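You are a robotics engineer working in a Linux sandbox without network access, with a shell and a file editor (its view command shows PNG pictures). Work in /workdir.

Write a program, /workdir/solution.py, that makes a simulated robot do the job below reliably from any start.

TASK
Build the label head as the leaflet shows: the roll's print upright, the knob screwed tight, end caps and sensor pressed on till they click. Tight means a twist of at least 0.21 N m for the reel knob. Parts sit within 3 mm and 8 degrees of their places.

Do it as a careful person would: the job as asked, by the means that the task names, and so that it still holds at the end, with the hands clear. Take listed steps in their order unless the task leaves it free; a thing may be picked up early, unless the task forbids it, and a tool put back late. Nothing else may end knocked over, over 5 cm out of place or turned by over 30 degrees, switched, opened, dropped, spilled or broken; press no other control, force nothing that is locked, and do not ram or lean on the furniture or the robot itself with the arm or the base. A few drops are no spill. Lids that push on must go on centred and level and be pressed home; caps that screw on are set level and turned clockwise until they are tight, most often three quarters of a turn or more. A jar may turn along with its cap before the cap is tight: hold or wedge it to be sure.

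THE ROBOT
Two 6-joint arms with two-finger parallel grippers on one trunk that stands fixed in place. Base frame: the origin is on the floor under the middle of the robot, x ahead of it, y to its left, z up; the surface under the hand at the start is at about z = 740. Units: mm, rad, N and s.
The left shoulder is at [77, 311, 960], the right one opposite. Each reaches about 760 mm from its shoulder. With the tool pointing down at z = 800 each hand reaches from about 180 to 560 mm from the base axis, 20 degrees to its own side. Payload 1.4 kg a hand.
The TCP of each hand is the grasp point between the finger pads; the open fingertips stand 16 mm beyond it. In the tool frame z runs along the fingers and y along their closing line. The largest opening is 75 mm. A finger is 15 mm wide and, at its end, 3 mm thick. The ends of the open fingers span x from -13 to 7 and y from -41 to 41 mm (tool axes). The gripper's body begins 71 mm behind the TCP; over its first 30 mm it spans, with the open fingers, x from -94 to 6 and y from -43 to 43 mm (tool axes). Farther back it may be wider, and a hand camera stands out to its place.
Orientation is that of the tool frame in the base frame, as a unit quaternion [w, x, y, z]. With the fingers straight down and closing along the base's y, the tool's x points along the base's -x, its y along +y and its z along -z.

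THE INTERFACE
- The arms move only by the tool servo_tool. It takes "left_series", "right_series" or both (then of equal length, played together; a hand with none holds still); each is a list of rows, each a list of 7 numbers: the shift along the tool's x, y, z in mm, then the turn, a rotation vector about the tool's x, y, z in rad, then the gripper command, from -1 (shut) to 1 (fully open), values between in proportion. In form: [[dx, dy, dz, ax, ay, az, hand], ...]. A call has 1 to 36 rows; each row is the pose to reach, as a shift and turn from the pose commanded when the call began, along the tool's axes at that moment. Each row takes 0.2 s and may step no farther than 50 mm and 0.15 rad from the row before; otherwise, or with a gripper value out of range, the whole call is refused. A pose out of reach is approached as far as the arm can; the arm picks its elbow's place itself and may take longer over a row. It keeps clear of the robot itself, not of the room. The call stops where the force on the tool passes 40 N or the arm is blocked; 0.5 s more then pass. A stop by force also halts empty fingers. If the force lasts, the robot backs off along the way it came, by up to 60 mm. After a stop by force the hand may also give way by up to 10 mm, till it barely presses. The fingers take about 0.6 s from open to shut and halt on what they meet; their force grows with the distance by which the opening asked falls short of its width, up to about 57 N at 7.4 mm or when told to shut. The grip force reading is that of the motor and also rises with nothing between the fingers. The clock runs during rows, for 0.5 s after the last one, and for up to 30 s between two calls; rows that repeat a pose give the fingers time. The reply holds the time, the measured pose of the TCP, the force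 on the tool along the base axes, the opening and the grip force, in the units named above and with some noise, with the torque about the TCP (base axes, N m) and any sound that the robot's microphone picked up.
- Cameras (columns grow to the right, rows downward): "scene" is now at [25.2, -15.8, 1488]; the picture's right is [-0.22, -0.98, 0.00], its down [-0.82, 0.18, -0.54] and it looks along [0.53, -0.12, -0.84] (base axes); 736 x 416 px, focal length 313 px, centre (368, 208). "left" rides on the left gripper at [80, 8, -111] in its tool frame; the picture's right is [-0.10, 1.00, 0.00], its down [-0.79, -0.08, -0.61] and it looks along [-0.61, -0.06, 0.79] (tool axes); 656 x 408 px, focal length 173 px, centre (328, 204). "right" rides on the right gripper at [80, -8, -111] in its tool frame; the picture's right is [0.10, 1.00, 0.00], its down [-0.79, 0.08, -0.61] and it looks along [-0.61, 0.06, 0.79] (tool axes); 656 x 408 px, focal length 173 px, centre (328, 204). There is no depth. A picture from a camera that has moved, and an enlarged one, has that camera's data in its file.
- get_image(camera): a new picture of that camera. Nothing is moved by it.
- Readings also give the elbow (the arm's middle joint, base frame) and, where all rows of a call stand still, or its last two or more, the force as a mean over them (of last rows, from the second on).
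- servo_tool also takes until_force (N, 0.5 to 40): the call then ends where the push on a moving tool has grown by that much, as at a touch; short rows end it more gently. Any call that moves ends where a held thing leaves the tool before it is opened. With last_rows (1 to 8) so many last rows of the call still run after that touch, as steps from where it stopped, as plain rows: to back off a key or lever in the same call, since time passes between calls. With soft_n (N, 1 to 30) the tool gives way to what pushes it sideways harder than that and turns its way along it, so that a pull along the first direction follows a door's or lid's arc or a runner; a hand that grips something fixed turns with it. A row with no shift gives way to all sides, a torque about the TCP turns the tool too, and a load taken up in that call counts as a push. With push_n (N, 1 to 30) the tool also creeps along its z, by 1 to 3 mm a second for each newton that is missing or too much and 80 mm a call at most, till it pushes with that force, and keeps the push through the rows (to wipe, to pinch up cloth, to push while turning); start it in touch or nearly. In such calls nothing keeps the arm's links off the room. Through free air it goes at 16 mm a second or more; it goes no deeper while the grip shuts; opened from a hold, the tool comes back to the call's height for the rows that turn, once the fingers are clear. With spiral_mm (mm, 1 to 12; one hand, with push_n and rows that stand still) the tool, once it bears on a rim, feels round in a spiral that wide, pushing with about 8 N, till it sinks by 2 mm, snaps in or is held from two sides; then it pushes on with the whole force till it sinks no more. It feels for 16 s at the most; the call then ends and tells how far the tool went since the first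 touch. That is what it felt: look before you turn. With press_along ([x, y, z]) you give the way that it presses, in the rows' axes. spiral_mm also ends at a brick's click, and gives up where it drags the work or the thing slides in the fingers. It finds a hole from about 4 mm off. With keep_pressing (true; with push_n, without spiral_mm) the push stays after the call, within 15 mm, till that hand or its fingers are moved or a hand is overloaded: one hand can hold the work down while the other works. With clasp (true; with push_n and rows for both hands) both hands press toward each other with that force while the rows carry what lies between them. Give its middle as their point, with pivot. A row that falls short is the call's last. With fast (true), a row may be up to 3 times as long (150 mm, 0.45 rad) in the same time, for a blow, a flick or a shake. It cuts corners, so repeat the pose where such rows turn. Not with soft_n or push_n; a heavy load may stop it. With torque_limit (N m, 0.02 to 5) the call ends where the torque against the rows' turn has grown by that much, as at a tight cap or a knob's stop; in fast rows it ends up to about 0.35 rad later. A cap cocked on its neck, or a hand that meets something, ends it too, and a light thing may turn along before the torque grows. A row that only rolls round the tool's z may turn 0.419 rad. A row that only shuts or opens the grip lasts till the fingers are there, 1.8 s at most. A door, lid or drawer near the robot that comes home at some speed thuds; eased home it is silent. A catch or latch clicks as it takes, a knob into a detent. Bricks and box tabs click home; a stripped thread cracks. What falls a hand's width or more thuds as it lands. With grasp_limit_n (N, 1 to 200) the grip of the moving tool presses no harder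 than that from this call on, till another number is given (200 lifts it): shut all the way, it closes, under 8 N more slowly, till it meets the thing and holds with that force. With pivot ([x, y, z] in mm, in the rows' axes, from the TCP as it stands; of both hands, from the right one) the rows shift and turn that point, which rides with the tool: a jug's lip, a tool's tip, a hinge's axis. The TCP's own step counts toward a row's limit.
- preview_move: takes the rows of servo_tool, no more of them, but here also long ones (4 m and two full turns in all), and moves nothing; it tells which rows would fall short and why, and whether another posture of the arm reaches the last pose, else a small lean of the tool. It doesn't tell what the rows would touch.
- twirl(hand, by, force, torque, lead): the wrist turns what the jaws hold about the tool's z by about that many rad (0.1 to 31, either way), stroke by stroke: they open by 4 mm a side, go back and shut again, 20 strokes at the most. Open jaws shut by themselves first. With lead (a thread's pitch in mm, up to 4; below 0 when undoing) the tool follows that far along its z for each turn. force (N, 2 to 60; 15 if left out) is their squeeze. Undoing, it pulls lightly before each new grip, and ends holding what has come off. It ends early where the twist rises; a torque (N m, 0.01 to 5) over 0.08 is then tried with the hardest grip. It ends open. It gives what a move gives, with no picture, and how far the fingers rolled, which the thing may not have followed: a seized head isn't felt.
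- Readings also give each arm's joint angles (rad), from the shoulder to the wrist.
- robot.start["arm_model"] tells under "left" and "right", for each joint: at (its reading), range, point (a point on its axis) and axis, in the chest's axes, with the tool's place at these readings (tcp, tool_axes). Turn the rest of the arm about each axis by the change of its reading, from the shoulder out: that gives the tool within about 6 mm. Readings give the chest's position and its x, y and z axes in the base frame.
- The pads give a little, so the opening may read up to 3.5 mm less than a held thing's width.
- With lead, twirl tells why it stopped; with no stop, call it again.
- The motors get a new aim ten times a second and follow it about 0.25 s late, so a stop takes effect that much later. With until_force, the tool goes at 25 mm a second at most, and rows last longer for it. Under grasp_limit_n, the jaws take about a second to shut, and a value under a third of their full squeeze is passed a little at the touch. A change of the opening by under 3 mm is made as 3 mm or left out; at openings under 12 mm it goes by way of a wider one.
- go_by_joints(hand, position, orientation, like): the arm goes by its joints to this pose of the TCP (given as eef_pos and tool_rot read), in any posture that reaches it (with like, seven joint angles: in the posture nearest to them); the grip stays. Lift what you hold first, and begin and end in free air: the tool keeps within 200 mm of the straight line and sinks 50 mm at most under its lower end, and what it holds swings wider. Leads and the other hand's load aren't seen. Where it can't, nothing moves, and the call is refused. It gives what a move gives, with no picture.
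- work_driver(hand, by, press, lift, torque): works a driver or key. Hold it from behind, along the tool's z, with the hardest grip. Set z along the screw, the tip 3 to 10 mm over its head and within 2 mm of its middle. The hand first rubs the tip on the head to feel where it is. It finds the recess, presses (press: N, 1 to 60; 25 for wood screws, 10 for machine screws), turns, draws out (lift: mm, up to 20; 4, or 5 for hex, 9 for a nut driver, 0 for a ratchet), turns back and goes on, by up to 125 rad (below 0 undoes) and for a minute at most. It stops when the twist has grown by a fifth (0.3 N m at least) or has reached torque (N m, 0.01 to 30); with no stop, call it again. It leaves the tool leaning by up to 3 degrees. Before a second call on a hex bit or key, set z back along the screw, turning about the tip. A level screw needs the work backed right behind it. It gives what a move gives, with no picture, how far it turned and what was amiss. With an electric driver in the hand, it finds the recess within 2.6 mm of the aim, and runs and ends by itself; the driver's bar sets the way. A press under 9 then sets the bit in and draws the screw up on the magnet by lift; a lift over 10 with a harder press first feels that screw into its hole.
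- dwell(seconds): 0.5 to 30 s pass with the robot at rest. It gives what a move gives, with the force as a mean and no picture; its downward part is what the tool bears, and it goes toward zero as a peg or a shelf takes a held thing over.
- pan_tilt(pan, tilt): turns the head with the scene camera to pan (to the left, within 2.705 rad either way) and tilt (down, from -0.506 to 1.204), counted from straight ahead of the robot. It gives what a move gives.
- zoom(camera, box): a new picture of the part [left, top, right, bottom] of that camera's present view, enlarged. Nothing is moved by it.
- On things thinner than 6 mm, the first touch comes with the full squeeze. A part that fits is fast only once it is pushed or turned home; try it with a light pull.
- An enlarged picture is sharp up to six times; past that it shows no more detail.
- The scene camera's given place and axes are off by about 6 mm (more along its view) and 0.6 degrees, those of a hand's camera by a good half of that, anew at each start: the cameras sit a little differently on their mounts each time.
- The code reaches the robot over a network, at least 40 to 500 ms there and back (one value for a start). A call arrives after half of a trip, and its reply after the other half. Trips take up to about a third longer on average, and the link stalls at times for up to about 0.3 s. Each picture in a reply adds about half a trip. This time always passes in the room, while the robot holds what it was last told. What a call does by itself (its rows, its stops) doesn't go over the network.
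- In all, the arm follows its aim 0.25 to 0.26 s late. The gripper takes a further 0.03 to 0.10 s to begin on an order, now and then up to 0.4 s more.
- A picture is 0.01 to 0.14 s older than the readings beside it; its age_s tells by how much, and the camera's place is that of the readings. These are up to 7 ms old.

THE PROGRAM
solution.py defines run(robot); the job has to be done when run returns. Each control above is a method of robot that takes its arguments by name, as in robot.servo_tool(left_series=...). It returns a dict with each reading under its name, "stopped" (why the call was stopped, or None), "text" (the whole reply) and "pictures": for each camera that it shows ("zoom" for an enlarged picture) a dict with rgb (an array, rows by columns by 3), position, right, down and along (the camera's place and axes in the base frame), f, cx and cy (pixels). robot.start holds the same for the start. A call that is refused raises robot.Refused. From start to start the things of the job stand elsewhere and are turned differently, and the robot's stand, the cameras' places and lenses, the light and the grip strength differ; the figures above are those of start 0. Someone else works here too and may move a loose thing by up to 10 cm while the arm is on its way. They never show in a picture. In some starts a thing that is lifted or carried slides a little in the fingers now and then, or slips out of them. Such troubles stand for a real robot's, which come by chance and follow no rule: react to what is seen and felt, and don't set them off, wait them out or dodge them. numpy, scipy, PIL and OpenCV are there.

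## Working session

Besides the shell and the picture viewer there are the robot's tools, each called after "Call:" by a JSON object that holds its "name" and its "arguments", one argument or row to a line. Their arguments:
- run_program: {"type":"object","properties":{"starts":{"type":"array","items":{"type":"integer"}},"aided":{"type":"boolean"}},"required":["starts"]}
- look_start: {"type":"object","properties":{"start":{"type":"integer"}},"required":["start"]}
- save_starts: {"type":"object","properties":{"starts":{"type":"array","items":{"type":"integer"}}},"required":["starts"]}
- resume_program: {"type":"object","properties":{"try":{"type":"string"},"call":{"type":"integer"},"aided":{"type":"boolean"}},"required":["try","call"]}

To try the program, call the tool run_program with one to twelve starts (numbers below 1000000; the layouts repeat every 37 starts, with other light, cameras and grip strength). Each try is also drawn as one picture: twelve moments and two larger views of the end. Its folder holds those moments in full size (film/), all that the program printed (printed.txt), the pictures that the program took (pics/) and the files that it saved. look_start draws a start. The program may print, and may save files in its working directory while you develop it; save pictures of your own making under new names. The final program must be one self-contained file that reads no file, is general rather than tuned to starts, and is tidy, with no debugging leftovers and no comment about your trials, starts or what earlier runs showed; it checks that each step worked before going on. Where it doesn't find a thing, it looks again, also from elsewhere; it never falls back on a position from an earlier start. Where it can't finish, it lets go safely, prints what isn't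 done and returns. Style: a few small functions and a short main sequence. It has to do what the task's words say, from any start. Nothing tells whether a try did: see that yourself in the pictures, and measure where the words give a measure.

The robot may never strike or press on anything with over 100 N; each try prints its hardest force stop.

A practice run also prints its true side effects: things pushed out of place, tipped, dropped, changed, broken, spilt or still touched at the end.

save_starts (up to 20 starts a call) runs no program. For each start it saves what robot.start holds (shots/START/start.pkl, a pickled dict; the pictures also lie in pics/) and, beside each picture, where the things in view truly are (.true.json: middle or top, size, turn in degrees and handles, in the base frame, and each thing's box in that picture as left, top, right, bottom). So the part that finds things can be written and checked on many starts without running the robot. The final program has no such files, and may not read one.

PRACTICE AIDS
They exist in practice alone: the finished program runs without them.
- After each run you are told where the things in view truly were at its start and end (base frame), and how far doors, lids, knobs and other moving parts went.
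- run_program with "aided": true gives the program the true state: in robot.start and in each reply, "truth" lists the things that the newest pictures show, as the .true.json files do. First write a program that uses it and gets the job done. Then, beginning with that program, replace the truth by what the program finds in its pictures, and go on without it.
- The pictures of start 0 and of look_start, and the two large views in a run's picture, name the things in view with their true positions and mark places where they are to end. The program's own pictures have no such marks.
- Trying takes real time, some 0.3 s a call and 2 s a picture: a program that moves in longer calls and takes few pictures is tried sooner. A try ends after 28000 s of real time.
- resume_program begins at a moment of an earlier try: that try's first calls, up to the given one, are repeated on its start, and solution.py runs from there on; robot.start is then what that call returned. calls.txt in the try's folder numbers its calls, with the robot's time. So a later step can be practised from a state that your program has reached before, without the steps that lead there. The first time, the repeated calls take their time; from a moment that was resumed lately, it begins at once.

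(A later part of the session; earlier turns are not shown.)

```bash
cd /workdir && ls && wc -l src/*.py dev/*.py && cat src/00_head.py src/10_geometry.py src/15_parts.py src/20_vision.py
```

```text
__pycache__
dev
pics
runs
shots
solution.py
src
start0
    19 src/00_head.py
   144 src/10_geometry.py
    85 src/15_parts.py
   127 src/20_vision.py
   168 src/30_arm.py
   107 src/35_finding.py
    92 src/40_bench.py
   203 src/50_planning.py
    41 src/55_calibration.py
   187 src/60_handling.py
    76 src/65_screwing.py
    50 src/70_main.py
    41 dev/base.py
    14 dev/cal_kin.py
    36 dev/cal_kin2.py
    40 dev/cal_parts.py
    52 dev/cal_plate.py
    30 dev/cal_plate2.py
    27 dev/colstat.py
    14 dev/core.py
    26 dev/err0.py
    12 dev/jt.py
    11 dev/jt2.py
    19 dev/jt3.py
    23 dev/kin.py
    26 dev/lg.py
    33 dev/logwrap.py
    27 dev/main_a.py
    24 dev/main_joint.py
     9 dev/main_park.py
    18 dev/main_survey.py
    47 dev/plansim.py
    50 dev/probe1.py
    43 dev/probe2.py
    23 dev/probe3.py
    14 dev/replay.py
    17 dev/snap.py
     6 dev/snaps.py
     9 dev/t1.py
    15 dev/t2.py
    10 dev/t3.py
  2015 total
"""Builds the label head as its leaflet shows. Lengths are in mm, angles in degrees unless they are joints."""
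from copy import copy
from dataclasses import dataclass
from functools import cached_property, lru_cache

import cv2
import numpy as np
from numpy.linalg import inv, norm
from scipy.optimize import least_squares
from scipy.spatial import ConvexHull
from scipy.spatial.transform import Rotation

cv2.setNumThreads(1)


class Trouble(Exception):
    """A step did not work out."""


# ---------------------------------------------------------------- poses and shapes

UP = np.array([0.0, 0.0, 1.0])


def rot(vector):
    return cv2.Rodrigues(np.asarray(vector, float))[0]


def rotvec(R):
    return Rotation.from_matrix(R[:3, :3]).as_rotvec()


def pose(at=(0, 0, 0), turn=(0, 0, 0)):
    T = np.eye(4)
    T[:3, :3], T[:3, 3] = rot(turn), at
    return T


def spin(degrees, at=(0, 0, 0)):
    return pose(at, UP * np.radians(degrees))


def apply(T, points):
    return np.asarray(points, float) @ T[:3, :3].T + T[:3, 3]


def shifted(T, by):
    return pose(by) @ T


def between(a, b, share):
    return shifted(a, share * (b - a)[:3, 3]) @ pose(turn=share * rotvec(inv(a) @ b))


def steps_to(start, goal, shift, turn):
    count = int(max(norm((goal - start)[:3, 3]) / shift, norm(rotvec(inv(start) @ goal)) / turn)) + 1
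    return [between(start, goal, (k + 1) / count) for k in range(count)]


def bearing(vector):
    return np.degrees(np.arctan2(vector[1], vector[0]))


def angle_between(a, b):
    return np.degrees(np.arctan2(norm(np.cross(a, b)), np.dot(a, b)))


def hull(points):
    """The convex hull of the points as rows [normal, offset]; inside, all rows give less than zero."""
    return np.unique(ConvexHull(points).equations.round(5), axis=0)


def depth_in(planes, points):
    return -(points @ planes[:, :3].T + planes[:, 3]).max(axis=-1)


def hidden(points, eye, solids):
    """Which of the points lie behind one of the convex solids, as seen from the eye."""
    behind = np.zeros(len(points), bool)
    for planes in solids:
        start = planes[:, :3] @ eye + planes[:, 3] + 0.15
        slope = (points - eye) @ planes[:, :3].T
        cut = -start / np.where(abs(slope) < 1e-9, 1e-9, slope)
        enter = np.where(slope <= -1e-9, cut, 0).max(axis=1)
        behind |= np.maximum(enter, 0) < np.minimum(np.where(slope > -1e-9, cut, 1).min(axis=1), 1)
    return behind


class Prism:
    """An upright cylinder (size: radius) or box (size: two half widths); without height, a mere outline."""

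    def __init__(self, size, bottom, top=None, at=(0, 0)):
        self.size, self.bottom, self.top = size, bottom, bottom if top is None else top
        self.at, self.round = np.array(at, float), np.isscalar(size)
        self.solid = self.top > self.bottom

    def outline(self, z, step):
        """Points round the outline at height z, and its directions there."""
        if self.round:
            a = np.linspace(0, 2 * np.pi, max(12, int(6.3 * self.size / step)), endpoint=False)
            return (np.c_[self.at + self.size * np.c_[np.cos(a), np.sin(a)], 0 * a + z],
                    np.c_[-np.sin(a), np.cos(a), 0 * a])
        corners = np.c_[self.corners(), [z] * 4]
        return stack(line(corners[k - 1], corners[k], step) for k in range(4))

    def corners(self):
        if self.round:
            return self.outline(0, self.size / 4)[0][:, :2]
        return self.at + np.array([[1, 1], [-1, 1], [-1, -1], [1, -1]]) * self.size

    def vertices(self):
        return np.array([[*c, z] for c in self.corners() for z in (self.bottom, self.top)])

    def edges(self, eye, step):
        found = [self.outline(z, step) for z in {self.bottom, self.top}]
        if self.top - self.bottom > 5:
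            uprights = self.corners()
            if self.round:
                to_eye = eye[:2] - self.at
                half = np.arccos(min(1, self.size / max(norm(to_eye), 1e-6)))
                a = np.radians(bearing(to_eye)) + np.array([half, -half])
                uprights = self.at + self.size * np.c_[np.cos(a), np.sin(a)]
            found += [line([*c, self.bottom], [*c, self.top], step) for c in uprights]
        return stack(found)


def line(a, b, step):
    a, b = np.array(a), np.array(b)
    count = max(2, int(norm(b - a) / step))
    return a + np.outer((np.arange(count) + 0.5) / count, b - a), np.tile((b - a) / norm(b - a), (count, 1))


def stack(pairs):
    return tuple(np.concatenate(column) for column in zip(*pairs))


class Shape:
    """A rigid thing made of prisms; its origin is the middle of its foot."""

    def __init__(self, *prisms):
        self.prisms = prisms
        bodies = [p for p in prisms if p.solid]
        self.vertices = np.concatenate([p.vertices() for p in bodies])
        self.solids = [hull(p.vertices()) for p in bodies]
        self.height = self.vertices[:, 2].max()
        self.radius = norm(self.vertices[:, :2], axis=1).max()
        self.middle = UP * self.height / 2
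        self.cloud = np.concatenate([p.outline(z, 8)[0] for p in bodies for z in np.arange(p.top, p.bottom, -15)])

    def edges(self, eye, step):
        points, along = stack(p.edges(eye, step) for p in self.prisms)
        seen = ~hidden(points, eye, self.solids)
        return points[seen], along[seen]


def grid(*ranges):
    return np.stack(np.meshgrid(*ranges, indexing="ij"), axis=-1).reshape(-1, len(ranges)).astype(float)


def placed(solids, T):
    return [planes @ inv(T) for planes in solids]


# ---------------------------------------------------------------- the kit

TABLE = 740.0
DECK, COLLAR = 16.0, 19.0  # heights of the plate's face and of its collars over the table
SPINDLE, BACK_PIN, FRONT_PIN = (-90, 20), (-12, 40), (-30, -45)
SHAFT, POST, SOCKET, DOWELS = (45, 25), (106, 36), (30, -45), (100, -45)

PLATE = Shape(
    Prism((139, 74), 5.7, DECK),
    Prism(12, DECK, COLLAR, SPINDLE), Prism(4, COLLAR, 91.2, SPINDLE),
    Prism(8, DECK, COLLAR, BACK_PIN), Prism(4, COLLAR, 68.5, BACK_PIN),
    Prism(8, DECK, COLLAR, FRONT_PIN), Prism(4, COLLAR, 68.5, FRONT_PIN),
    Prism(12, DECK, COLLAR, SHAFT), Prism((5, 5), COLLAR, 53.4, SHAFT),
    Prism(18, DECK, COLLAR, POST), Prism(12.4, COLLAR, 53.2, POST),
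    Prism(3, DECK, 37.5, (84, -45)), Prism(3, DECK, 37.5, (116, -45)),
    Prism((20.2, 12.2), DECK, 23.1, SOCKET), Prism((17.5, 9.5), 23.1, at=SOCKET))
PLATE_FACE = grid(np.arange(-130, 131, 20), np.arange(-60, 61, 20), [DECK])

# Colours are ranges of log(red / green), log(blue / green) and log(green), each counted from the table's own.
BARE = (-0.12, 0.15), (-0.07, 0.07), (-0.9, 0.4)
PALE = (0.17, 0.5), (-0.12, 0.12), (-0.55, 1.0)
WHITE = (0.17, 0.5), (-0.12, 0.12), (-0.05, 1.0)
GREY = (0.18, 0.5), (-0.08, 0.12), (-0.7, 0.2)
BLACK = (0.08, 0.5), (-0.08, 0.12), (-2.2, -0.25)
YELLOW = (0.25, 0.62), (-1.2, -0.16), (-0.4, 1.0)
BROWN = (0.25, 0.68), (-0.55, -0.14), (-1.6, 0.25)
ORANGE = (0.62, 1.1), (-0.8, -0.16), (-0.7, 0.4)
RED = (0.75, 1.7), (-0.22, 0.1), (-1.9, -0.3)
BLUE = (-0.6, 0.2), (0.28, 1.0), (-1.4, 0.1)
GREEN = (-0.7, 0.05), (-0.8, -0.22), (-1.3, 0.3)


@dataclass(eq=False)
class Part:
    name: str
    shape: Shape
    colour: tuple
    seat: tuple  # its foot on the plate
    entry: float  # the height of its foot where it meets what takes it
    hold: float  # the pads' height on it
    floor: float = 0  # the fingers stay above this height on it
    period: int = 0  # the turn after which it fits again; 0 if it is round
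    squeeze: float = 50  # N
    clicks: bool = False
    pitch: float = 0  # of its thread
    at: np.ndarray = None  # its pose, if known
    spot: np.ndarray = None  # where it shows in the scene camera
    done: bool = False

    @property
    def over(self):
        return self.entry - self.seat[2]

    def width(self, spin_degrees):
        size = next(p for p in self.shape.prisms if p.top > self.hold).size
        return 2 * (size if np.isscalar(size) else size[round(spin_degrees / 90 + 1) % 2])


def kit():
    """The parts in the leaflet's order."""
    roller = Shape(Prism(10, 0.5, 41.3), Prism(4.55, 41.7))
    cap = Shape(Prism(9, 0, 12), Prism(7, 12, 14))
    return [
        Part("reel hub", Shape(Prism(37.5, 0, 3), Prism(12.4, 3, 43), Prism(11.4, 44), Prism(4.5, 43.3)),
             BLACK, (*SPINDLE, COLLAR), 92, 24, floor=3),
        Part("label roll", Shape(Prism(28.9, 0, 40), Prism(13, 40), Prism(15.7, 40)),
             YELLOW, (*SPINDLE, COLLAR + 3), COLLAR + 44, 20, squeeze=30),
        Part("reel disc", Shape(Prism(37.5, 0, 3), Prism(12.6, 3, 14.6), Prism(4.5, 14.6)),
             GREY, (*SPINDLE, COLLAR + 44.3), 92, 10.5, floor=3),
        Part("reel knob", Shape(Prism(10, 0, 5), Prism(15.5, 5, 16.3), Prism(4.3, 16.3)),
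             ORANGE, (*SPINDLE, COLLAR + 59.3), 92, 9, pitch=1.25),
        Part("back guide roller", roller, WHITE, (*BACK_PIN, COLLAR), 69.5, 18),
        Part("front guide roller", roller, WHITE, (*FRONT_PIN, COLLAR), 69.5, 18),
        Part("back end cap", cap, BLUE, (*BACK_PIN, COLLAR + 42), 69.5, 8, clicks=True),
        Part("front end cap", cap, BLUE, (*FRONT_PIN, COLLAR + 42), 69.5, 8, clicks=True),
        Part("card core", Shape(Prism(16.5, 0, 41.6), Prism(13, 41.6)),
             BROWN, (*POST, COLLAR), 54.5, 20, squeeze=10),
        Part("drive roller", Shape(Prism(16, 0.8, 41), Prism((5.5, 5.5), 41.8)),
             RED, (*SHAFT, COLLAR), 54.5, 18, period=90),
        Part("peel block", Shape(Prism((25.9, 8.9), 0, 41.7), Prism(3.6, 41.7, at=(16, 0)), Prism(3.6, 41.7, at=(-16, 0))),
             WHITE, (*DOWELS, DECK), 38.5, 18, period=180),
        Part("gap sensor", Shape(Prism((16.8, 8.8), 0, 16), Prism((16.8, 8.8), 16, 47.2)),
             GREEN, (*SOCKET, DECK), 23, 22, period=180, clicks=True)]


# ---------------------------------------------------------------- fitting shapes to pictures

class View:
    """A picture and its camera; `camera` is the camera's pose in the frame that things are fitted in."""

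    def __init__(self, picture):
        self.rgb, self.f = picture["rgb"], picture["f"]
        self.centre = np.array([picture["cx"], picture["cy"]]) - 0.5
        self.camera = pose(picture["position"])
        self.camera[:3, :3] = Rotation.from_matrix(
            np.array([picture["right"], picture["down"], picture["along"]]).T).as_matrix()
        self.size = np.array(self.rgb.shape[1::-1])
        self.smooth = cv2.GaussianBlur(np.sqrt(self.rgb.astype(np.float32) * 255), (0, 0), 1.0)
        self.blinds = []

    def project(self, points):
        local = (points - self.camera[:3, 3]) @ self.camera[:3, :3]
        return local[..., :2] / np.maximum(local[..., 2:], 1) * self.f + self.centre

    def on_plane(self, pixels, z):
        rays = np.c_[(np.atleast_2d(pixels) - self.centre) / self.f, np.ones(len(np.atleast_2d(pixels)))]
        rays = rays @ self.camera[:3, :3].T
        return self.camera[:3, 3] + rays * (z - self.camera[2, 3]) / np.minimum(rays[:, 2:], -1e-3)

    def inside(self, pixels, rim=3):
        return ((pixels > rim) & (pixels < self.size - 1 - rim)).all(axis=-1)

    @cached_property
    def edge_distance(self):
        """For each of eight directions, the distance to the nearest edge that runs across it."""
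        dx, dy = (cv2.Sobel(self.smooth, cv2.CV_32F, *order) for order in ((1, 0), (0, 1)))
        strongest = np.hypot(dx, dy).argmax(axis=2)[..., None]
        dx, dy = (np.take_along_axis(d, strongest, 2)[..., 0] for d in (dx, dy))
        floor = max(6.0, 2.0 * np.median(np.hypot(dx, dy)))
        edges = cv2.Canny((8 * dx).astype(np.int16), (8 * dy).astype(np.int16), 8 * floor, 16 * floor, L2gradient=True)
        sector = np.arctan2(dy, dx) / np.pi * 8
        return np.array([cv2.distanceTransform(np.uint8((edges == 0) | (abs((sector - k + 4) % 8 - 4) > 1)),
                                               cv2.DIST_L2, 3) for k in range(8)])

    def visible_edges(self, shape, T, count):
        """Points on those edges of the shape at T that are in sight, and the edges' normals in the picture."""
        eye = self.camera[:3, 3]
        points, along = shape.edges(apply(inv(T), eye), (6 * shape.radius + shape.height) * 2 / count)
        world = apply(T, points)
        pixels = self.project(world)
        runs = self.project(world + 0.1 * along @ T[:3, :3].T) - pixels
        seen = self.inside(pixels) & ~hidden(world, eye, self.blinds) & (norm(runs, axis=1) > 1e-6)
        runs = runs[seen] / norm(runs[seen], axis=1, keepdims=True)
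        return points[seen], np.c_[-runs[:, 1], runs[:, 0]]

    def edge_offsets(self, pixels, normals, reach):
        """How far along each normal the likeliest edge lies, and how clear it is (0 to 1)."""
        steps = np.arange(-2 * reach - 1.5, 2 * reach + 1.6, 0.5)
        grid = (pixels[:, None] + normals[:, None] * steps[:, None]).astype(np.float32)
        profile = cv2.remap(self.smooth, grid, None, cv2.INTER_CUBIC, borderMode=cv2.BORDER_REPLICATE)
        slope = norm(profile[:, 2:] - profile[:, :-2], axis=2)
        before, here, after, steps = slope[:, :-2], slope[:, 1:-1], slope[:, 2:], steps[2:-2]
        clear = here ** 2 / (here ** 2 + 3.0 ** 2) * ((here >= before) & (here > after))
        best = np.arange(len(pixels)), (clear * here ** 0.3 * np.exp(-0.5 * (steps / reach) ** 2)).argmax(axis=1)
        bend = np.minimum(before[best] - 2 * here[best] + after[best], -1e-6)
        return steps[best[1]] + np.clip(0.25 * (before[best] - after[best]) / bend, -0.5, 0.5), clear[best]


def moved(points, pivot, changes):
    """The points under each of the changes [turn about the pivot, shift]."""
    turns = Rotation.from_rotvec(changes[:, :3]).as_matrix()
    return (points - pivot) @ turns.transpose(0, 2, 1) + pivot + changes[:, None, 3:]


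def change_pose(change, pivot):
    return pose(pivot + change[3:], change[:3]) @ pose(-pivot)


def doubt(turn, shift, axes=np.eye(3)):
    """The spread of a pose: degrees about and mm along the given axes."""
    return np.kron(np.eye(2), axes[:3, :3]) * np.r_[np.radians(np.ones(3) * turn), np.ones(3) * shift]


def search(view, shape, T, spread, pivot, rounds=5, tries=400):
    """A rough change of pose, in units of the spread, that lays the shape's edges on the picture's, and how well."""
    points, normals = view.visible_edges(shape, T, 130)
    if len(points) < 12:
        return np.zeros(6), 0.0
    points = apply(T, points)
    sector = np.round(np.arctan2(normals[:, 1], normals[:, 0]) / np.pi * 8).astype(int) % 8
    dice = np.random.default_rng(0)
    guesses = dice.normal(size=(3 * tries, 6)) * 1.2
    for left in range(rounds, 0, -1):
        pixels = view.project(moved(points, pivot, guesses @ spread.T))
        slack = np.clip(0.3 * np.median(norm(pixels[:40] - pixels[0], axis=2)), 2.5, 2.5 * left)
        column, row = np.clip(np.round(pixels), 0, view.size - 1).astype(int).transpose(2, 0, 1)
        match = np.maximum(0, 1 - view.edge_distance[sector, row, column] / slack).mean(axis=1)
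        best = guesses[np.argsort(0.004 * (guesses ** 2).sum(axis=1) - match)[:14]]
        scatter = dice.normal(size=(tries, 6)) * 0.35 * guesses.std(axis=0) * dice.random((tries, 1))
        guesses = np.r_[best, best[dice.integers(0, len(best), tries)] + scatter]
    return best[0], match.max()


def fit(views, shape, guess, spread, pivot=None, rough=True):
    """The pose of the shape that best explains the views, and the share of its edges that they bear out."""
    pivot = apply(guess, shape.middle) if pivot is None else pivot
    u = search(views[0], shape, guess, spread, pivot)[0] if rough else np.zeros(6)
    for reach in (4, 3, 2, 1.5, 1.5, 1):
        T = change_pose(spread @ u, pivot) @ guess
        rows, misses, weights = [np.eye(6)], [-u], [np.ones(6)]
        for view in views:
            points, normals = view.visible_edges(shape, T, 400)
            if len(points) < 12:
                continue
            pixels = view.project(moved(apply(guess, points), pivot, (u + 0.01 * np.eye(7, 6, -1)) @ spread.T))
            offsets, clear = view.edge_offsets(pixels[0], normals, reach)
            rows.append(((pixels[1:] - pixels[0]) * normals).sum(axis=2).T / 0.01)
            misses.append(offsets)
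            weights.append(0.25 * clear)
        if len(rows) == 1:
            return guess, 0.0
        rows, misses, weights = (np.concatenate(a) for a in (rows, misses, weights))
        step = np.zeros(6)
        for _ in range(4):
            trust = weights / (1 + ((misses - rows @ step) / (0.5 * reach)) ** 2)
            trust[:6] = 1
            step = np.linalg.solve((rows.T * trust) @ rows, (rows.T * trust) @ misses)
        u = u + step
    borne = (weights > 0.1) & (abs(misses - rows @ step) < 1.2)
    return change_pose(spread @ u, pivot) @ guess, borne[6:].mean()
```

```bash
cd /workdir && cat src/30_arm.py src/35_finding.py
```

```text
# ---------------------------------------------------------------- the arms

DOWN = pose(turn=(0, np.pi, 0))
LINKS = [(0, 0, 0), (20, 0, 0), (0, 0, 264), (245, 0, 60), (0, 0, -74), (0, 0, 0)]
HINGES = np.eye(3)[[2, 1, 1, 1, 0, 2]]
FLANGE = pose((-44, 0, -166.3)) @ DOWN
UPPER_ARM, FOREARM, STRAIGHT = 264.0, np.hypot(245, 60), -np.arctan2(245, 60)
LOWEST = np.array([-2.5, -1.53, STRAIGHT, -3.1, -1.53, -2.05])
HIGHEST = np.array([2.5, 2.05, 1.48, -0.035, 1.53, 2.05])
STIFFNESS = np.array([80.0, 80, 80, 10, 10, 10])  # N m a rad
OPEN = 75.0


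def chain(base, joints):
    frames = [pose(base)]
    for link, hinge, angle in zip(LINKS, HINGES, joints):
        frames.append(frames[-1] @ pose(link, hinge * angle))
    return frames[1:]


def forward(base, joints):
    return chain(base, joints)[-1] @ FLANGE


def inverse(base, tools):
    """The joint angles for any number of tool poses; the elbow's is under its limit where they are too far."""
    wrist = tools @ inv(FLANGE)
    x, y, z = np.moveaxis(wrist[..., :3, 3] - base, -1, 0)
    yaw = np.arctan2(y, x)
    ahead = np.cos(yaw)[..., None] * wrist[..., 0, :3] + np.sin(yaw)[..., None] * wrist[..., 1, :3]
    aside = np.cos(yaw)[..., None] * wrist[..., 1, :3] - np.sin(yaw)[..., None] * wrist[..., 0, :3]
    pitch = np.arctan2(ahead[..., 2], wrist[..., 2, 2])
    out, up = np.hypot(x, y) + 74 * np.sin(pitch) - 20, z + 74 * np.cos(pitch)
    cosine = (out ** 2 + up ** 2 - UPPER_ARM ** 2 - FOREARM ** 2) / (2 * UPPER_ARM * FOREARM)
    bend = np.arccos(np.clip(cosine, -1, 1)) - np.maximum(cosine - 1, 0)
    shoulder = np.arctan2(out, up) - np.arctan2(FOREARM * np.sin(bend), UPPER_ARM + FOREARM * np.cos(bend))
    return np.stack([yaw, shoulder, bend + STRAIGHT, pitch - shoulder - bend - STRAIGHT,
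                     -np.arcsin(np.clip(aside[..., 2], -1, 1)), np.arctan2(aside[..., 0], aside[..., 1])], axis=-1)


@lru_cache(None)
def hand_pieces(gap):
    """The corners of the convex pieces of a hand, in its tool frame: the two blades first."""
    def slab(side, *rows):
        return np.array([(x, side * (gap / 2 + y), z) for z, back, front, thick in rows
                         for x in (back, front) for y in (0, thick)])
    blades = [slab(side, (16, -5, 7, 3), (-18, -38, 7, 10)) for side in (1, -1)]
    roots = [slab(side, (-18, -38, 7, 10), (-42, -94, 7, 24), (-68, -94, 7, 27)) for side in (1, -1)]
    return blades + roots + [grid((-94, 7), (-46, 46), (-101, -60)), grid((-80, -10), (-34, 34), (-215, -101)),
                             grid((-10, 80), (-14, 14), (-134, -116)), grid((68, 106), (-24, 24), (-140, -102))]


@lru_cache(None)
def hand_solids(gap):
    return [hull(piece) for piece in hand_pieces(gap)]


class Arm:
    """One arm. Poses going in and out are true ones: the errors of its readings are calibrated away."""

    def __init__(self, robot, name):
        self.robot, self.name, self.side = robot, name, 1 if name == "left" else -1
        self.base = np.array([60.0, 300.0 * self.side, 960.0])
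        self.errors = np.zeros(15)  # six joints' zeros, the shift of the base, the camera's turn and shift
        self.opening = OPEN
        self.load = self.grip = self.span = None  # the held part, the tool's pose in its frame, and its width
        self.note(robot.start)
        self.aim = self.reading  # the reading at which the present command would leave it in free air
        self.mount = inv(self.reading) @ View(robot.start["pictures"][name]).camera

    def note(self, reply):
        w, *xyz = reply[self.name + "_tool_rot"]
        self.reading = pose(reply[self.name + "_eef_pos"], Rotation.from_quat([*xyz, w]).as_rotvec())
        self.gap = reply[self.name + "_finger_gap"]
        self.force, self.torque = np.array(reply[self.name + "_contact_force"]), np.array(reply[self.name + "_torque"])
        return reply

    def true_tool(self, reading, errors):
        joints = inverse(self.base, reading)
        return forward(self.base + errors[6:9], joints + errors[:6]) @ inv(forward(self.base, joints)) @ reading

    def true_camera(self, reading, errors):
        return self.true_tool(reading, errors) @ self.mount @ pose(errors[12:], errors[9:12])

    @property
    def tool(self):
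        return self.true_tool(self.reading, self.errors)

    @property
    def held(self):
        return self.tool @ inv(self.grip)

    def joints(self, tools):
        return inverse(self.base + self.errors[6:9], tools)

    def slack(self, tools):
        """How far each joint stays from its limits, in rad."""
        joints = self.joints(tools) - self.errors[:6]
        return np.minimum(joints - LOWEST, HIGHEST - joints)

    def as_read(self, tool):
        reading = tool
        for _ in range(3):
            reading = reading @ inv(self.true_tool(reading, self.errors)) @ tool
        return reading

    def pressing(self, tool, force, at, twist=0.0):
        """The pose to aim at for the soft joints to press down at a point, and to twist about it, from a held pose."""
        base, joints = self.base + self.errors[6:9], self.joints(tool)
        torques = [T[:3, :3] @ hinge @ (np.cross(at - T[:3, 3], -UP * force) / 1000 + UP * twist)
                   for T, hinge in zip(chain(base, joints), HINGES)]
        return forward(base, np.clip(joints + torques / STIFFNESS, LOWEST + self.errors[:6], HIGHEST + self.errors[:6]))

    def follow(self, path, rest=0, touching=False, **options):
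        """Runs through the poses. Unless it is touching something, where it then rests corrects its later aims."""
        aims = [self.aim]
        for goal in path:
            aims += steps_to(aims[-1], self.as_read(goal), 48, 0.145)
        aims = aims[1:] + aims[-1:] * rest
        for first in range(0, len(aims), 36):
            steps = [inv(self.aim) @ T for T in aims[first:first + 36]]
            rows = [[*T[:3, 3].tolist(), *rotvec(T).tolist(), self.opening / OPEN * 2 - 1] for T in steps]
            reply = self.note(self.robot.servo_tool(**{self.name + "_series": rows}, **options))
            self.aim = self.aim @ steps[-1]
            if reply["stopped"] or "out of reach" in reply["text"]:
                print("    STOPPED", reply["stopped"], reply["text"][-300:].replace("\n", " | "))  #DBG
                self.aim = self.reading
                break
        if self.load and self.opening == 0 and self.gap < self.span - 5:
            self.load = None
            raise Trouble("it slipped out of the fingers")
        if not touching:
            self.aim = between(self.aim, self.reading, 0.5 if norm((self.aim - self.reading)[:3, 3]) < 8 else 1)
        return reply

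    def move(self, goal, step=20.0, rest=0, **options):
        """Goes straight to a pose."""
        return self.follow(steps_to(self.true_tool(self.aim, self.errors), goal, step, 0.1), rest, **options)

    def set_opening(self, opening, **options):
        self.opening = min(opening, OPEN)
        return self.follow([], 3, True, **options)

    def look(self, around=None, radius=None):
        """A picture of the hand's camera; enlarged if a place is given."""
        view = take(self.robot, self.name, self.lens, around, radius) if around is not None else \
            View(self.robot.get_image(camera=self.name)["pictures"][self.name])
        self.reading = view.camera @ inv(self.mount)
        view.camera = self.true_camera(self.reading, self.errors)
        view.blinds = placed(hand_solids(round(self.gap))[:6], self.tool)
        return view

    @property
    def lens(self):
        view = View(self.robot.start["pictures"][self.name])
        view.camera = self.true_camera(self.reading, self.errors)
        return view


def take(robot, camera, whole, around, radius):
    """An enlarged picture of a place that the view `whole` shows."""
    depth = max(apply(inv(whole.camera), around)[2], 40)
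    half = np.clip(radius * whole.f / depth, whole.size[1] / 12, whole.size[1] / 2) * whole.size / whole.size[1]
    middle = np.clip(whole.project(around), half, whole.size - half)
    box = np.round(np.r_[middle - half, middle + half]).astype(int).tolist()
    return View(robot.zoom(camera=camera, box=box)["pictures"]["zoom"])


# ---------------------------------------------------------------- finding things on the table

ON_TABLE = doubt((0.01, 0.01, 8), (5, 5, 0.3))
MAP_STEP, MAP_CORNER, MAP_SIZE = 4.0, np.array([100.0, -800.0]), (200, 400)
MAP = grid(*[MAP_CORNER[k] + MAP_STEP * np.arange(MAP_SIZE[k]) for k in (0, 1)], [TABLE])


def table_colour(view):
    pixels = view.project(grid(np.arange(250, 700, 10), np.arange(-450, 450, 10), [TABLE]))
    column, row = np.round(pixels[view.inside(pixels)]).astype(int).T
    samples = np.log(view.rgb[row, column] + 8.0)
    return np.median(samples[samples[:, 1] - samples[:, 0] > 0.15], axis=0)


def colour_mask(view, table, colour):
    red, green, blue = np.moveaxis(np.log(cv2.GaussianBlur(view.rgb, (0, 0), 0.6) + 8.0) - table, -1, 0)
    return np.uint8(np.logical_and.reduce([(low < value) & (value < high) for value, (low, high)
                                           in zip((red - green, blue - green, green), colour)]))


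def from_above(view, mask, height=0.0):
    pixels = view.project(MAP + UP * height).reshape(*MAP_SIZE, 2).astype(np.float32)
    return cv2.remap(mask, pixels, None, cv2.INTER_NEAREST)


def silhouette(view, points, margin=0):
    mask = np.zeros(view.rgb.shape[:2], np.uint8)
    cv2.fillConvexPoly(mask, cv2.convexHull(np.round(view.project(points)).astype(np.int32)), 1)
    return cv2.dilate(mask, np.ones((2 * margin + 1,) * 2, np.uint8))


def blobs(view, mask, least, most):
    """The middles of the mask's patches that cover between so many square mm, the largest first."""
    _, _, stats, middles = cv2.connectedComponentsWithStats(mask)
    depth = apply(inv(view.camera), view.on_plane(middles, TABLE + 20))[:, 2]
    area = stats[:, cv2.CC_STAT_AREA] * (depth / view.f) ** 2
    return [middles[k] for k in np.argsort(-area) if k and least < area[k] < most]


def rough_plate(view, table):
    """The pose, up to a half turn, of the pale patch that has the plate's outline."""
    pale = from_above(view, colour_mask(view, table, PALE), DECK).astype(np.float32)
    offsets = grid(*[np.arange(-46, 47) * MAP_STEP] * 2, [0])
    best = []
    for yaw in range(0, 180, 4):
        beyond = (abs(apply(spin(-yaw), offsets)[:, :2]) - (139, 74)).max(axis=1).reshape(93, 93)
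        within, rim = beyond < 0, (beyond > 3) & (beyond < 20)
        score = cv2.filter2D(pale, -1, np.float32(within / within.sum() - rim / rim.sum()))
        best.append((score.max(), yaw, score.argmax()))
    _, yaw, cell = max(best)
    return spin(yaw, MAP[cell])


def largest_patch(mask):
    outline = max(cv2.findContours(mask, cv2.RETR_EXTERNAL, cv2.CHAIN_APPROX_NONE)[0], key=cv2.contourArea)
    return cv2.drawContours(0 * mask, [outline], 0, 1, -1)


def table_top(view, table):
    """The table's top in the picture, with all that stands on it."""
    bare = largest_patch(cv2.morphologyEx(colour_mask(view, table, BARE), cv2.MORPH_OPEN, np.ones((7, 7))))
    return cv2.erode(cv2.fillConvexPoly(0 * bare, cv2.convexHull(cv2.findNonZero(bare)), 1), np.ones((5, 5)))


def find_leaflet(view, table, plate):
    """The leaflet's patch in the picture, and points on its face."""
    paper = colour_mask(view, table, WHITE) & (1 - silhouette(view, apply(plate, PLATE.vertices), 1))
    paper = cv2.morphologyEx(paper & table_top(view, table), cv2.MORPH_CLOSE, np.ones((3, 3)))
    patch = largest_patch(paper)
    patch = cv2.morphologyEx(cv2.morphologyEx(patch, cv2.MORPH_CLOSE, np.ones((15, 15))), cv2.MORPH_OPEN, np.ones((15, 15)))
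    columns = np.flatnonzero(patch.any(axis=0))[::3]
    foot = view.on_plane(np.c_[columns, len(patch) - patch[::-1, columns].argmax(axis=0)], TABLE)
    return cv2.dilate(patch, np.ones((3, 3))), np.concatenate([foot + (0.25 * z, 0, z) for z in range(0, 280, 20)])


def upright(part):
    return [spin(yaw) for yaw in range(0, max(part.period, 1), 15)]


def lying(part, turns=24):
    """The ways in which the part lies on its side, its middle over the origin."""
    roll = spin(90) if part.period == 180 else np.eye(4)
    return [spin(yaw, UP * part.width(0) / 2) @ pose(turn=(0, np.pi / 2, 0)) @ pose(-part.shape.middle) @ roll
            for yaw in np.arange(turns) * 360 / turns]


def stands(at):
    return at[2, 2] > 0.9


def identify(view, part, mask, middle):
    """The pose of the part that best explains a patch of its colour, and how well it does."""
    trials = []
    for rest in upright(part) + (lying(part) if part.floor == 0 else []):
        top = apply(rest, part.shape.vertices)[:, 2].max()
        height = top if part.colour is WHITE else max(part.floor, 0.7 * top * (part.floor == 0))
        guess = shifted(rest, view.on_plane(middle, TABLE + height)[0] - UP * height)
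        change, match = search(view, part.shape, guess, ON_TABLE, apply(guess, part.shape.middle), 3, 60)
        trials.append((match + 0.1 * stands(rest), change_pose(ON_TABLE @ change, apply(guess, part.shape.middle)) @ guess))
    results = []
    for _, guess in sorted(trials, key=lambda trial: -trial[0])[:4]:
        at, borne = fit([view], part.shape, guess, ON_TABLE / 2)
        filled = mask[silhouette(view, apply(at, part.shape.vertices)) > 0].mean()
        results.append((borne * min(1.0, filled / 0.12), at))
    return max(results, key=lambda result: result[0] + 0.03 * stands(result[1]))
```

```bash
cd /workdir && cat src/40_bench.py src/50_planning.py src/55_calibration.py
```

```text
# ---------------------------------------------------------------- what is known of the bench

SHELF = np.r_[grid((100, 130, 160), np.arange(-415, 416, 20), (860, 893)),
              grid((70, 115), (-345, -320, -300, -280, -255, 255, 280, 300, 320, 345), (920, 950, 980, 1010))]


class Bench:
    def __init__(self, robot):
        self.robot, self.parts = robot, kit()
        self.arms = [Arm(robot, "left"), Arm(robot, "right")]
        self.plate, self.leaflet, self.free = None, np.zeros((0, 3)), None
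        self.scene_error = np.eye(4)

    def obstacles(self, without=None):
        clouds = [SHELF, self.leaflet]
        if self.plate is not None:
            clouds.append(apply(self.plate, np.r_[PLATE.cloud, PLATE_FACE]))
        clouds += [apply(p.at, p.shape.cloud) for p in self.parts if p.at is not None and p is not without]
        return np.concatenate(clouds)

    def mounted_solids(self):
        return [s for p in self.parts if p.done for s in placed(p.shape.solids, p.at)]

    def move_plate(self, seen):
        plate = spin(bearing(seen[:, 0]), (*seen[:2, 3], TABLE))
        for part in self.parts:
            if part.done:
                part.at = plate @ inv(self.plate) @ part.at
        self.plate = plate

    def scene(self, whole=None, around=None, radius=None):
        view = take(self.robot, "scene", whole, around, radius) if whole else \
            View(self.robot.get_image(camera="scene")["pictures"]["scene"])
        view.camera = view.camera @ self.scene_error
        return view

    def find_plate(self):
        """Finds the plate, and levels the scene camera by it."""
        for pan in (0.0, 0.15, -0.15):
            self.robot.pan_tilt(pan=pan, tilt=1.0)
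            whole = self.scene()
            rough = rough_plate(whole, table_colour(whole))
            view = self.scene(whole, rough[:3, 3] + 30 * UP, 150)
            seen, borne = max((fit([view], PLATE, rough @ spin(half), doubt((0.6, 0.6, 2), 6)) for half in (0, 180)),
                              key=lambda result: result[1])
            seen, borne = fit([view], PLATE, seen, doubt(1, 10), rough=False)
            if borne > 0.7:
                self.plate = spin(bearing(seen[:, 0]), (*seen[:2, 3], TABLE))
                self.scene_error = inv(view.camera) @ self.plate @ inv(seen) @ view.camera
                whole.camera = whole.camera @ self.scene_error
                self.leaflet_patch, self.leaflet = find_leaflet(whole, table_colour(whole), self.plate)
                return
        raise Trouble("the plate is not to be seen")

    def survey(self):
        """Looks over the table and finds anew each loose part that is not where it was."""
        whole = self.scene()
        table = table_colour(whole)
        bare = from_above(whole, colour_mask(whole, table, BARE))
        self.free = cv2.distanceTransform(cv2.medianBlur(bare, 3), cv2.DIST_L2, 3) * MAP_STEP
        open_view = (1 - self.leaflet_patch) & (1 - silhouette(whole, apply(self.plate, PLATE.vertices[:8]), 1))
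        open_view &= table_top(whole, table)
        loose = [p for p in self.parts if not p.done]
        spots = {p: blobs(whole, colour_mask(whole, table, p.colour) & open_view,
                          0.2 * p.width(0) ** 2, 6 * p.shape.radius * max(p.shape.radius, p.shape.height)) for p in loose}
        for part in loose:
            if part.spot is None or not any(norm(spot - part.spot) < 1.5 for spot in spots[part]):
                part.at = part.spot = None
        close_ups = {}
        for part in sorted(loose, key=lambda p: -p.shape.radius):
            if part.at is None:
                self.seek(part, whole, table, spots[part], close_ups)

    def seek(self, part, whole, table, spots, close_ups):
        best = 0.55
        for spot in spots[:6]:
            column, row = np.round(spot).astype(int)
            if any(silhouette(whole, apply(p.at, p.shape.vertices))[row, column]
                   for p in self.parts if p.at is not None and p is not part):
                continue
            place = whole.on_plane(spot, TABLE + 20)[0]
            key = next((key for key in close_ups if norm(spot - key) < 5), tuple(spot))
            view = close_ups[key] = close_ups.get(key) or self.scene(whole, place, 75)
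            mask = colour_mask(view, table, part.colour)
            borne, at = identify(view, part, mask, view.project(place))
            print("  seek", part.name, place.round(), round(borne, 2), at[:3, 3].round(), round(at[2, 2], 1))  #DBG
            if borne > best:
                best, part.at, part.spot = borne, at, spot
            if borne > 0.8:
                return


# ---------------------------------------------------------------- choosing grips and paths

SPINS, TILTS = np.arange(0, 360, 15), np.arange(-180, 180, 6)
PAD = np.array([1.0, 0.0, 11.0])  # the point between the pads that is set on a part's axis
RISE = 50.0
REGRIP = 14.0  # what one more carry costs, on the scale of a grip's awkwardness


def tilted(degrees):
    return pose(turn=(0, -np.radians(degrees), 0)) @ DOWN @ pose(-PAD)


def over_floor(tool, gap):
    """How far the hand could sink onto a floor at z = 0; all but its blades keep some distance."""
    return min(apply(tool, piece)[:, 2].min() - (0.3 if k < 2 else 6) for k, piece in enumerate(hand_pieces(gap)))


def clearance(tool, gap, cloud, load=()):
    local = apply(inv(tool), cloud[norm(cloud - apply(tool, (0, 0, -90)), axis=1) < 190])
    return min(-depth_in(planes, local).max() for planes in [*hand_solids(gap), *load]) if len(local) else 100.0


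@lru_cache(None)
def grips(part):
    """The tool's poses in the part's frame, by spin and tilt, and which of them take hold of it."""
    poses, usable = np.zeros((len(SPINS), len(TILTS), 4, 4)), np.ones((len(SPINS), len(TILTS)), bool)
    for j, tilt in enumerate(TILTS):
        height = part.shape.height / 2
        if abs(tilt) < 60:
            height = max(part.hold, part.floor + 1.2 - over_floor(tilted(tilt), 30))
        usable[:, j] = height < part.shape.height - 2
        poses[:, j] = [spin(turn, UP * height) @ tilted(tilt) for turn in SPINS]
    if part.period == 180:
        usable[SPINS % 90 != 0] = False
    return poses, usable


def opening_for(part, spin_degrees):
    return round(min(OPEN, part.width(spin_degrees) + 16))


def grip_costs(arm, part, at, cloud, rise):
    """How awkward each grip is with the part at a pose from which it is lifted by `rise`; infinite if impossible."""
    poses, usable = grips(part)
    tools = at @ poses
    usable = usable & (abs(tools[..., 2, 1]) < 0.12) & (tools[..., 2, 2] < -0.55)
    slack = np.minimum(arm.slack(tools), arm.slack(shifted(tools, UP * rise)))
    usable &= (slack > (0.1, 0.1, 0.16, 0.04, 0.1, 0.08)).all(axis=-1)
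    lean = np.degrees(np.arccos(np.clip(-tools[..., 2, 2], -1, 1)))
    costs = (lean / 16) ** 2 + ((np.maximum(0, (0.3, 0.3, 0.6, 0.2, 0.4, 0.6) - slack) / 0.25) ** 2).sum(axis=-1)
    near = cloud[norm(cloud[:, :2] - at[:2, 3], axis=1) < 240]
    for i, j in np.argwhere(usable):
        gap = opening_for(part, SPINS[i])
        room = clearance(tools[i, j], gap, near) if over_floor(tools[i, j], gap) > TABLE - 1.5 else 0
        if room > 4:
            room = min(room, clearance(shifted(tools[i, j], UP * rise), gap, near))
        costs[i, j] += (max(0, 18 - room) / 5) ** 2 if room > 4 else np.inf
    return np.where(usable, costs, np.inf)


def seat_pose(plate, part):
    return plate @ pose(part.seat)


def approach_height(part):
    """How far over its seat a part has to be to pass over its pin."""
    return (93 if part.seat[:2] == SPINDLE else part.entry) - part.seat[2] + 8


def folded(part, costs):
    """The costs by arm, spin and tilt, with the cheapest of the spins that the part's symmetry makes alike."""
    alike = max(1, part.period // 15)
    return costs.reshape(2, -1, alike, len(TILTS)).min(axis=1)


def free_places(bench, part):
    """Bare places on the table near the middle and near where each arm works best."""
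    room = bench.free.ravel()
    cloud = bench.obstacles(part)[::5]
    places = []
    for best in ((300, 0), (400, 0), (430, 230), (430, -230), (400, 400), (400, -400)):
        score = norm(MAP[:, :2] - best, axis=1) - 3 * np.minimum(room, 90)
        for cell in np.argsort(np.where(room > part.shape.radius + 25, score, np.inf))[:400:20]:
            if norm(cloud - MAP[cell], axis=1).min() > part.shape.radius + 35:
                places.append(MAP[cell])
                break
    return places


def seat_costs(bench, part, cloud):
    seat = seat_pose(bench.plate, part)
    around = cloud[norm(cloud[:, :2] - seat[:2, 3], axis=1) > 40]
    costs = np.array([grip_costs(arm, part, seat, around, approach_height(part)) for arm in bench.arms])
    costs = np.where(TILTS >= -12, 2 * costs, np.inf)
    if part.pitch:
        costs += 120 / np.maximum(np.isfinite(costs).sum(axis=1, keepdims=True) - 2, 1e-3)
    return costs


def plan(bench, part):
    """The next carry toward the part's seat: the arm, the grip, the pose to bring it to, and whether that is the seat."""
    cloud = bench.obstacles(part)
    places = [part.at, seat_pose(bench.plate, part)]
    costs = [np.array([grip_costs(arm, part, part.at, cloud, RISE) for arm in bench.arms]), seat_costs(bench, part, cloud)]
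    if (folded(part, costs[0]) + folded(part, costs[1])).min() > REGRIP:
        rests = upright(part)[::2] + ([] if stands(part.at) else lying(part, 12))
        places += [shifted(rest, place) for place in free_places(bench, part) for rest in rests]
        costs += [np.array([grip_costs(arm, part, at, cloud, RISE) for arm in bench.arms]) for at in places[2:]]
    table = np.array([folded(part, c).ravel() for c in costs])
    carry = np.array([(table + row).min(axis=1) for row in table]) + REGRIP
    to_seat = carry[:, 1].copy()
    to_seat[1] = 0
    for _ in range(3):
        to_seat = np.minimum(to_seat, (carry + to_seat).min(axis=1))
    then = 1 + np.argmin((carry[0] + to_seat)[1:])
    if not np.isfinite(carry[0, then] + to_seat[then]):
        raise Trouble("there is no way to bring it to its place")
    side, first, tilt = np.unravel_index(np.argmin(table[0] + table[then]), (2, max(1, part.period // 15), len(TILTS)))
    alike = np.arange(first, len(SPINS), max(1, part.period // 15))
    take_at, put_at = (alike[np.argmin(costs[k][side, alike, tilt])] for k in (0, then))
    print("  plan", part.name, bench.arms[side].name, "tilt", TILTS[tilt], "cost", round(carry[0, then] - REGRIP, 1), round(to_seat[then], 1), "from", part.at[:3, 3].round(), "to", places[then][:3, 3].round())  #DBG
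    return bench.arms[side], grips(part)[0][take_at, tilt], places[then] @ spin(SPINS[put_at] - SPINS[take_at]), then == 1


def refuge(bench, arm):
    """A pose on the table in which the arm can set down what it holds."""
    part, cloud = arm.load, bench.obstacles()
    rests = [spin(yaw) for yaw in SPINS] + [rest @ spin(half) for rest in lying(part) for half in (0, 180)]
    options = []
    for at in [shifted(rest, place) for place in free_places(bench, part) for rest in rests]:
        tool, gap = at @ arm.grip, round(arm.span + 14)
        slack = min(arm.slack(tool).min(), arm.slack(shifted(tool, UP * RISE)).min())
        if slack > 0.05 and over_floor(tool, gap) > TABLE - 3 and clearance(tool, gap, cloud) > 8:
            options.append((min(slack, 0.4) - tool[2, 2] + stands(at), at))
    if not options:
        raise Trouble(f"there is no place to set the {part.name} down")
    return max(options, key=lambda option: option[0])[1]


def lowest_point(arm, tool):
    points = np.concatenate(hand_pieces(round(arm.gap)))
    if arm.load:
        points = np.r_[points, apply(inv(arm.grip), arm.load.shape.vertices)]
    return apply(tool, points)[:, 2].min()


def raised(arm, tool, level):
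    """Poses like the tool's with all of the hand over a level; where need be leaning out or nearer the shoulder."""
    out = (tool[:3, 3] - arm.base) * (1, 1, 0)
    out /= norm(out)
    for shift, lean in sorted(grid((0, -25, -50, -90, 30, 70), (0, 6, 12, 20, 30)), key=lambda a: abs(a[0]) + 2.5 * a[1]):
        T = change_pose(np.r_[np.cross(out, UP) * np.radians(lean), out * shift], tool[:3, 3]) @ tool
        T = shifted(T, UP * max(level - lowest_point(arm, T), 0))
        if (arm.slack(T) > (0, 0, 0.1, 0.02, 0, 0)).all():
            yield T


def sweep(arm, stops):
    """Tool poses, a row apart, that pass the stops by way of the joints and start and end gently."""
    joints = arm.joints(np.array(stops))
    dense = np.concatenate([np.linspace(a, b, 24, endpoint=False) for a, b in zip(joints, joints[1:])] + [joints[-1:]])
    tools = [forward(arm.base + arm.errors[6:9], q) for q in dense]
    time = np.cumsum([0] + [max(norm(b[:3, 3] - a[:3, 3]) / 36, norm(rotvec(inv(a) @ b)) / 0.11, 1e-6)
                            for a, b in zip(tools, tools[1:])])
    pace = np.minimum(1, 0.4 * np.minimum(*[np.arange(1, int(time[-1]) + 4)[::way] for way in (1, -1)]))
    moments = np.cumsum(pace) / pace.sum() * time[-1]
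    rows = np.array([np.interp(moments, time, column) for column in dense.T]).T
    return [forward(arm.base + arm.errors[6:9], q) for q in rows]


def travel(bench, arm, goal, rest=0):
    """Brings the hand to a pose by the lowest path that clears all that is known."""
    cloud, gap = bench.obstacles(arm.load), round(arm.gap if arm.load else max(arm.gap, arm.opening))
    load = placed(arm.load.shape.solids, inv(arm.grip)) if arm.load else ()
    ends = [arm.tool, goal]
    room = [min(20, clearance(T, gap, cloud, load)) - 2 for T in ends]

    def tightness(T):
        need = min(18, *[r + 0.25 * norm(T[:3, 3] - end[:3, 3]) for r, end in zip(room, ends)])
        return need - clearance(T, gap, cloud, load)

    options = []
    for level in (800, 825, 855, 885, 930):
        vias = [next((T for T in raised(arm, end, level) if tightness(T) < 0), end) for end in ends]
        path = sweep(arm, [ends[0], *vias, goal])
        options.append((max(tightness(T) for T in path), level, path))
        if options[-1][0] < 0:
            break
    worst, level, path = min(options, key=lambda option: option[:2])
    if worst > 10:
        raise Trouble("no clear path")
    reply = arm.follow(path, rest)
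    if reply["stopped"] or norm(arm.tool[:3, 3] - goal[:3, 3]) > 20:
        print(reply["stopped"], reply["text"][-400:])  #DBG
        raise Trouble(f"the {arm.name} hand did not get there")


def park(bench, arm):
    goal = spin(75 * arm.side, (120, 520 * arm.side, 950)) @ DOWN
    if norm(arm.tool[:3, 3] - goal[:3, 3]) > 40:
        travel(bench, arm, goal)


# ---------------------------------------------------------------- calibrating an arm against the plate

ERROR_SPREAD = np.r_[np.radians([1.2, 1.2, 1.5, 3, 3, 3.5]), 8, 8, 2, np.radians([0.4] * 3), [3.5] * 3]
# heading from the line between shoulder and plate, lean, and how far short of the plate and to its left the hand stays
CALIBRATION_POSES = [(0, 12, 120, 0), (-65, 0, 60, -30), (-50, 35, 130, 0), (0, 35, 90, 0), (0, 0, 20, 0),
                     (50, 35, 130, 0), (75, 0, 60, 30)]


def calibrate(bench, arm):
    """Looks at the plate from several sides and fits the errors of the arm's readings to what the camera shows."""
    sightings = []

    def misfit(scaled):
        errors = scaled * ERROR_SPREAD
        offsets = [seen @ inv(arm.true_camera(reading, errors)) @ bench.plate for reading, seen in sightings]
        offsets = [inv(bench.plate) @ T for T in offsets]
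        return np.concatenate([scaled] + [np.r_[rotvec(T) / 0.003, T[:3, 3] / 0.8] for T in offsets])

    line_up = bearing(bench.plate[:3, 3] - arm.base)
    for turn, lean, short, left in CALIBRATION_POSES:
        tool = spin(line_up + turn, bench.plate[:3, 3]) @ pose((-short, left, 0)) @ tilted(lean)
        level = 860 if sightings else 890
        options = (T for pull in range(0, 300, 30) for T in raised(arm, shifted(tool, apply(spin(line_up), (-pull, 0, 0))), level))
        goal = next((T for T in options if clearance(T, round(OPEN), bench.obstacles()) > 25), None)
        if goal is None:
            continue
        travel(bench, arm, goal, rest=1)
        view = arm.look()
        spread = doubt(3.0, 6) if not sightings else doubt(2.0, 5)
        seen, borne = fit([view], PLATE, bench.plate, spread, view.camera[:3, 3])
        seen, borne = fit([view], PLATE, seen, spread, view.camera[:3, 3], rough=False)
        print("  cal", arm.name, goal[:3, 3].round(), round(borne, 2), (seen[:3, 3] - bench.plate[:3, 3]).round(1))  #DBG
        if borne > 0.65:
            sightings.append((arm.reading, bench.plate @ inv(seen) @ view.camera))
            arm.errors = least_squares(misfit, arm.errors / ERROR_SPREAD, loss="soft_l1", f_scale=2).x * ERROR_SPREAD
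    print("  errors", np.degrees(arm.errors[:6]).round(1), arm.errors[6:9].round(1), np.degrees(arm.errors[9:12]).round(1), arm.errors[12:].round(1), misfit(arm.errors / ERROR_SPREAD)[15:].std().round(2))  #DBG
    if len(sightings) < 3:
        raise Trouble(f"the {arm.name} hand's camera does not find the plate")
    park(bench, arm)
```

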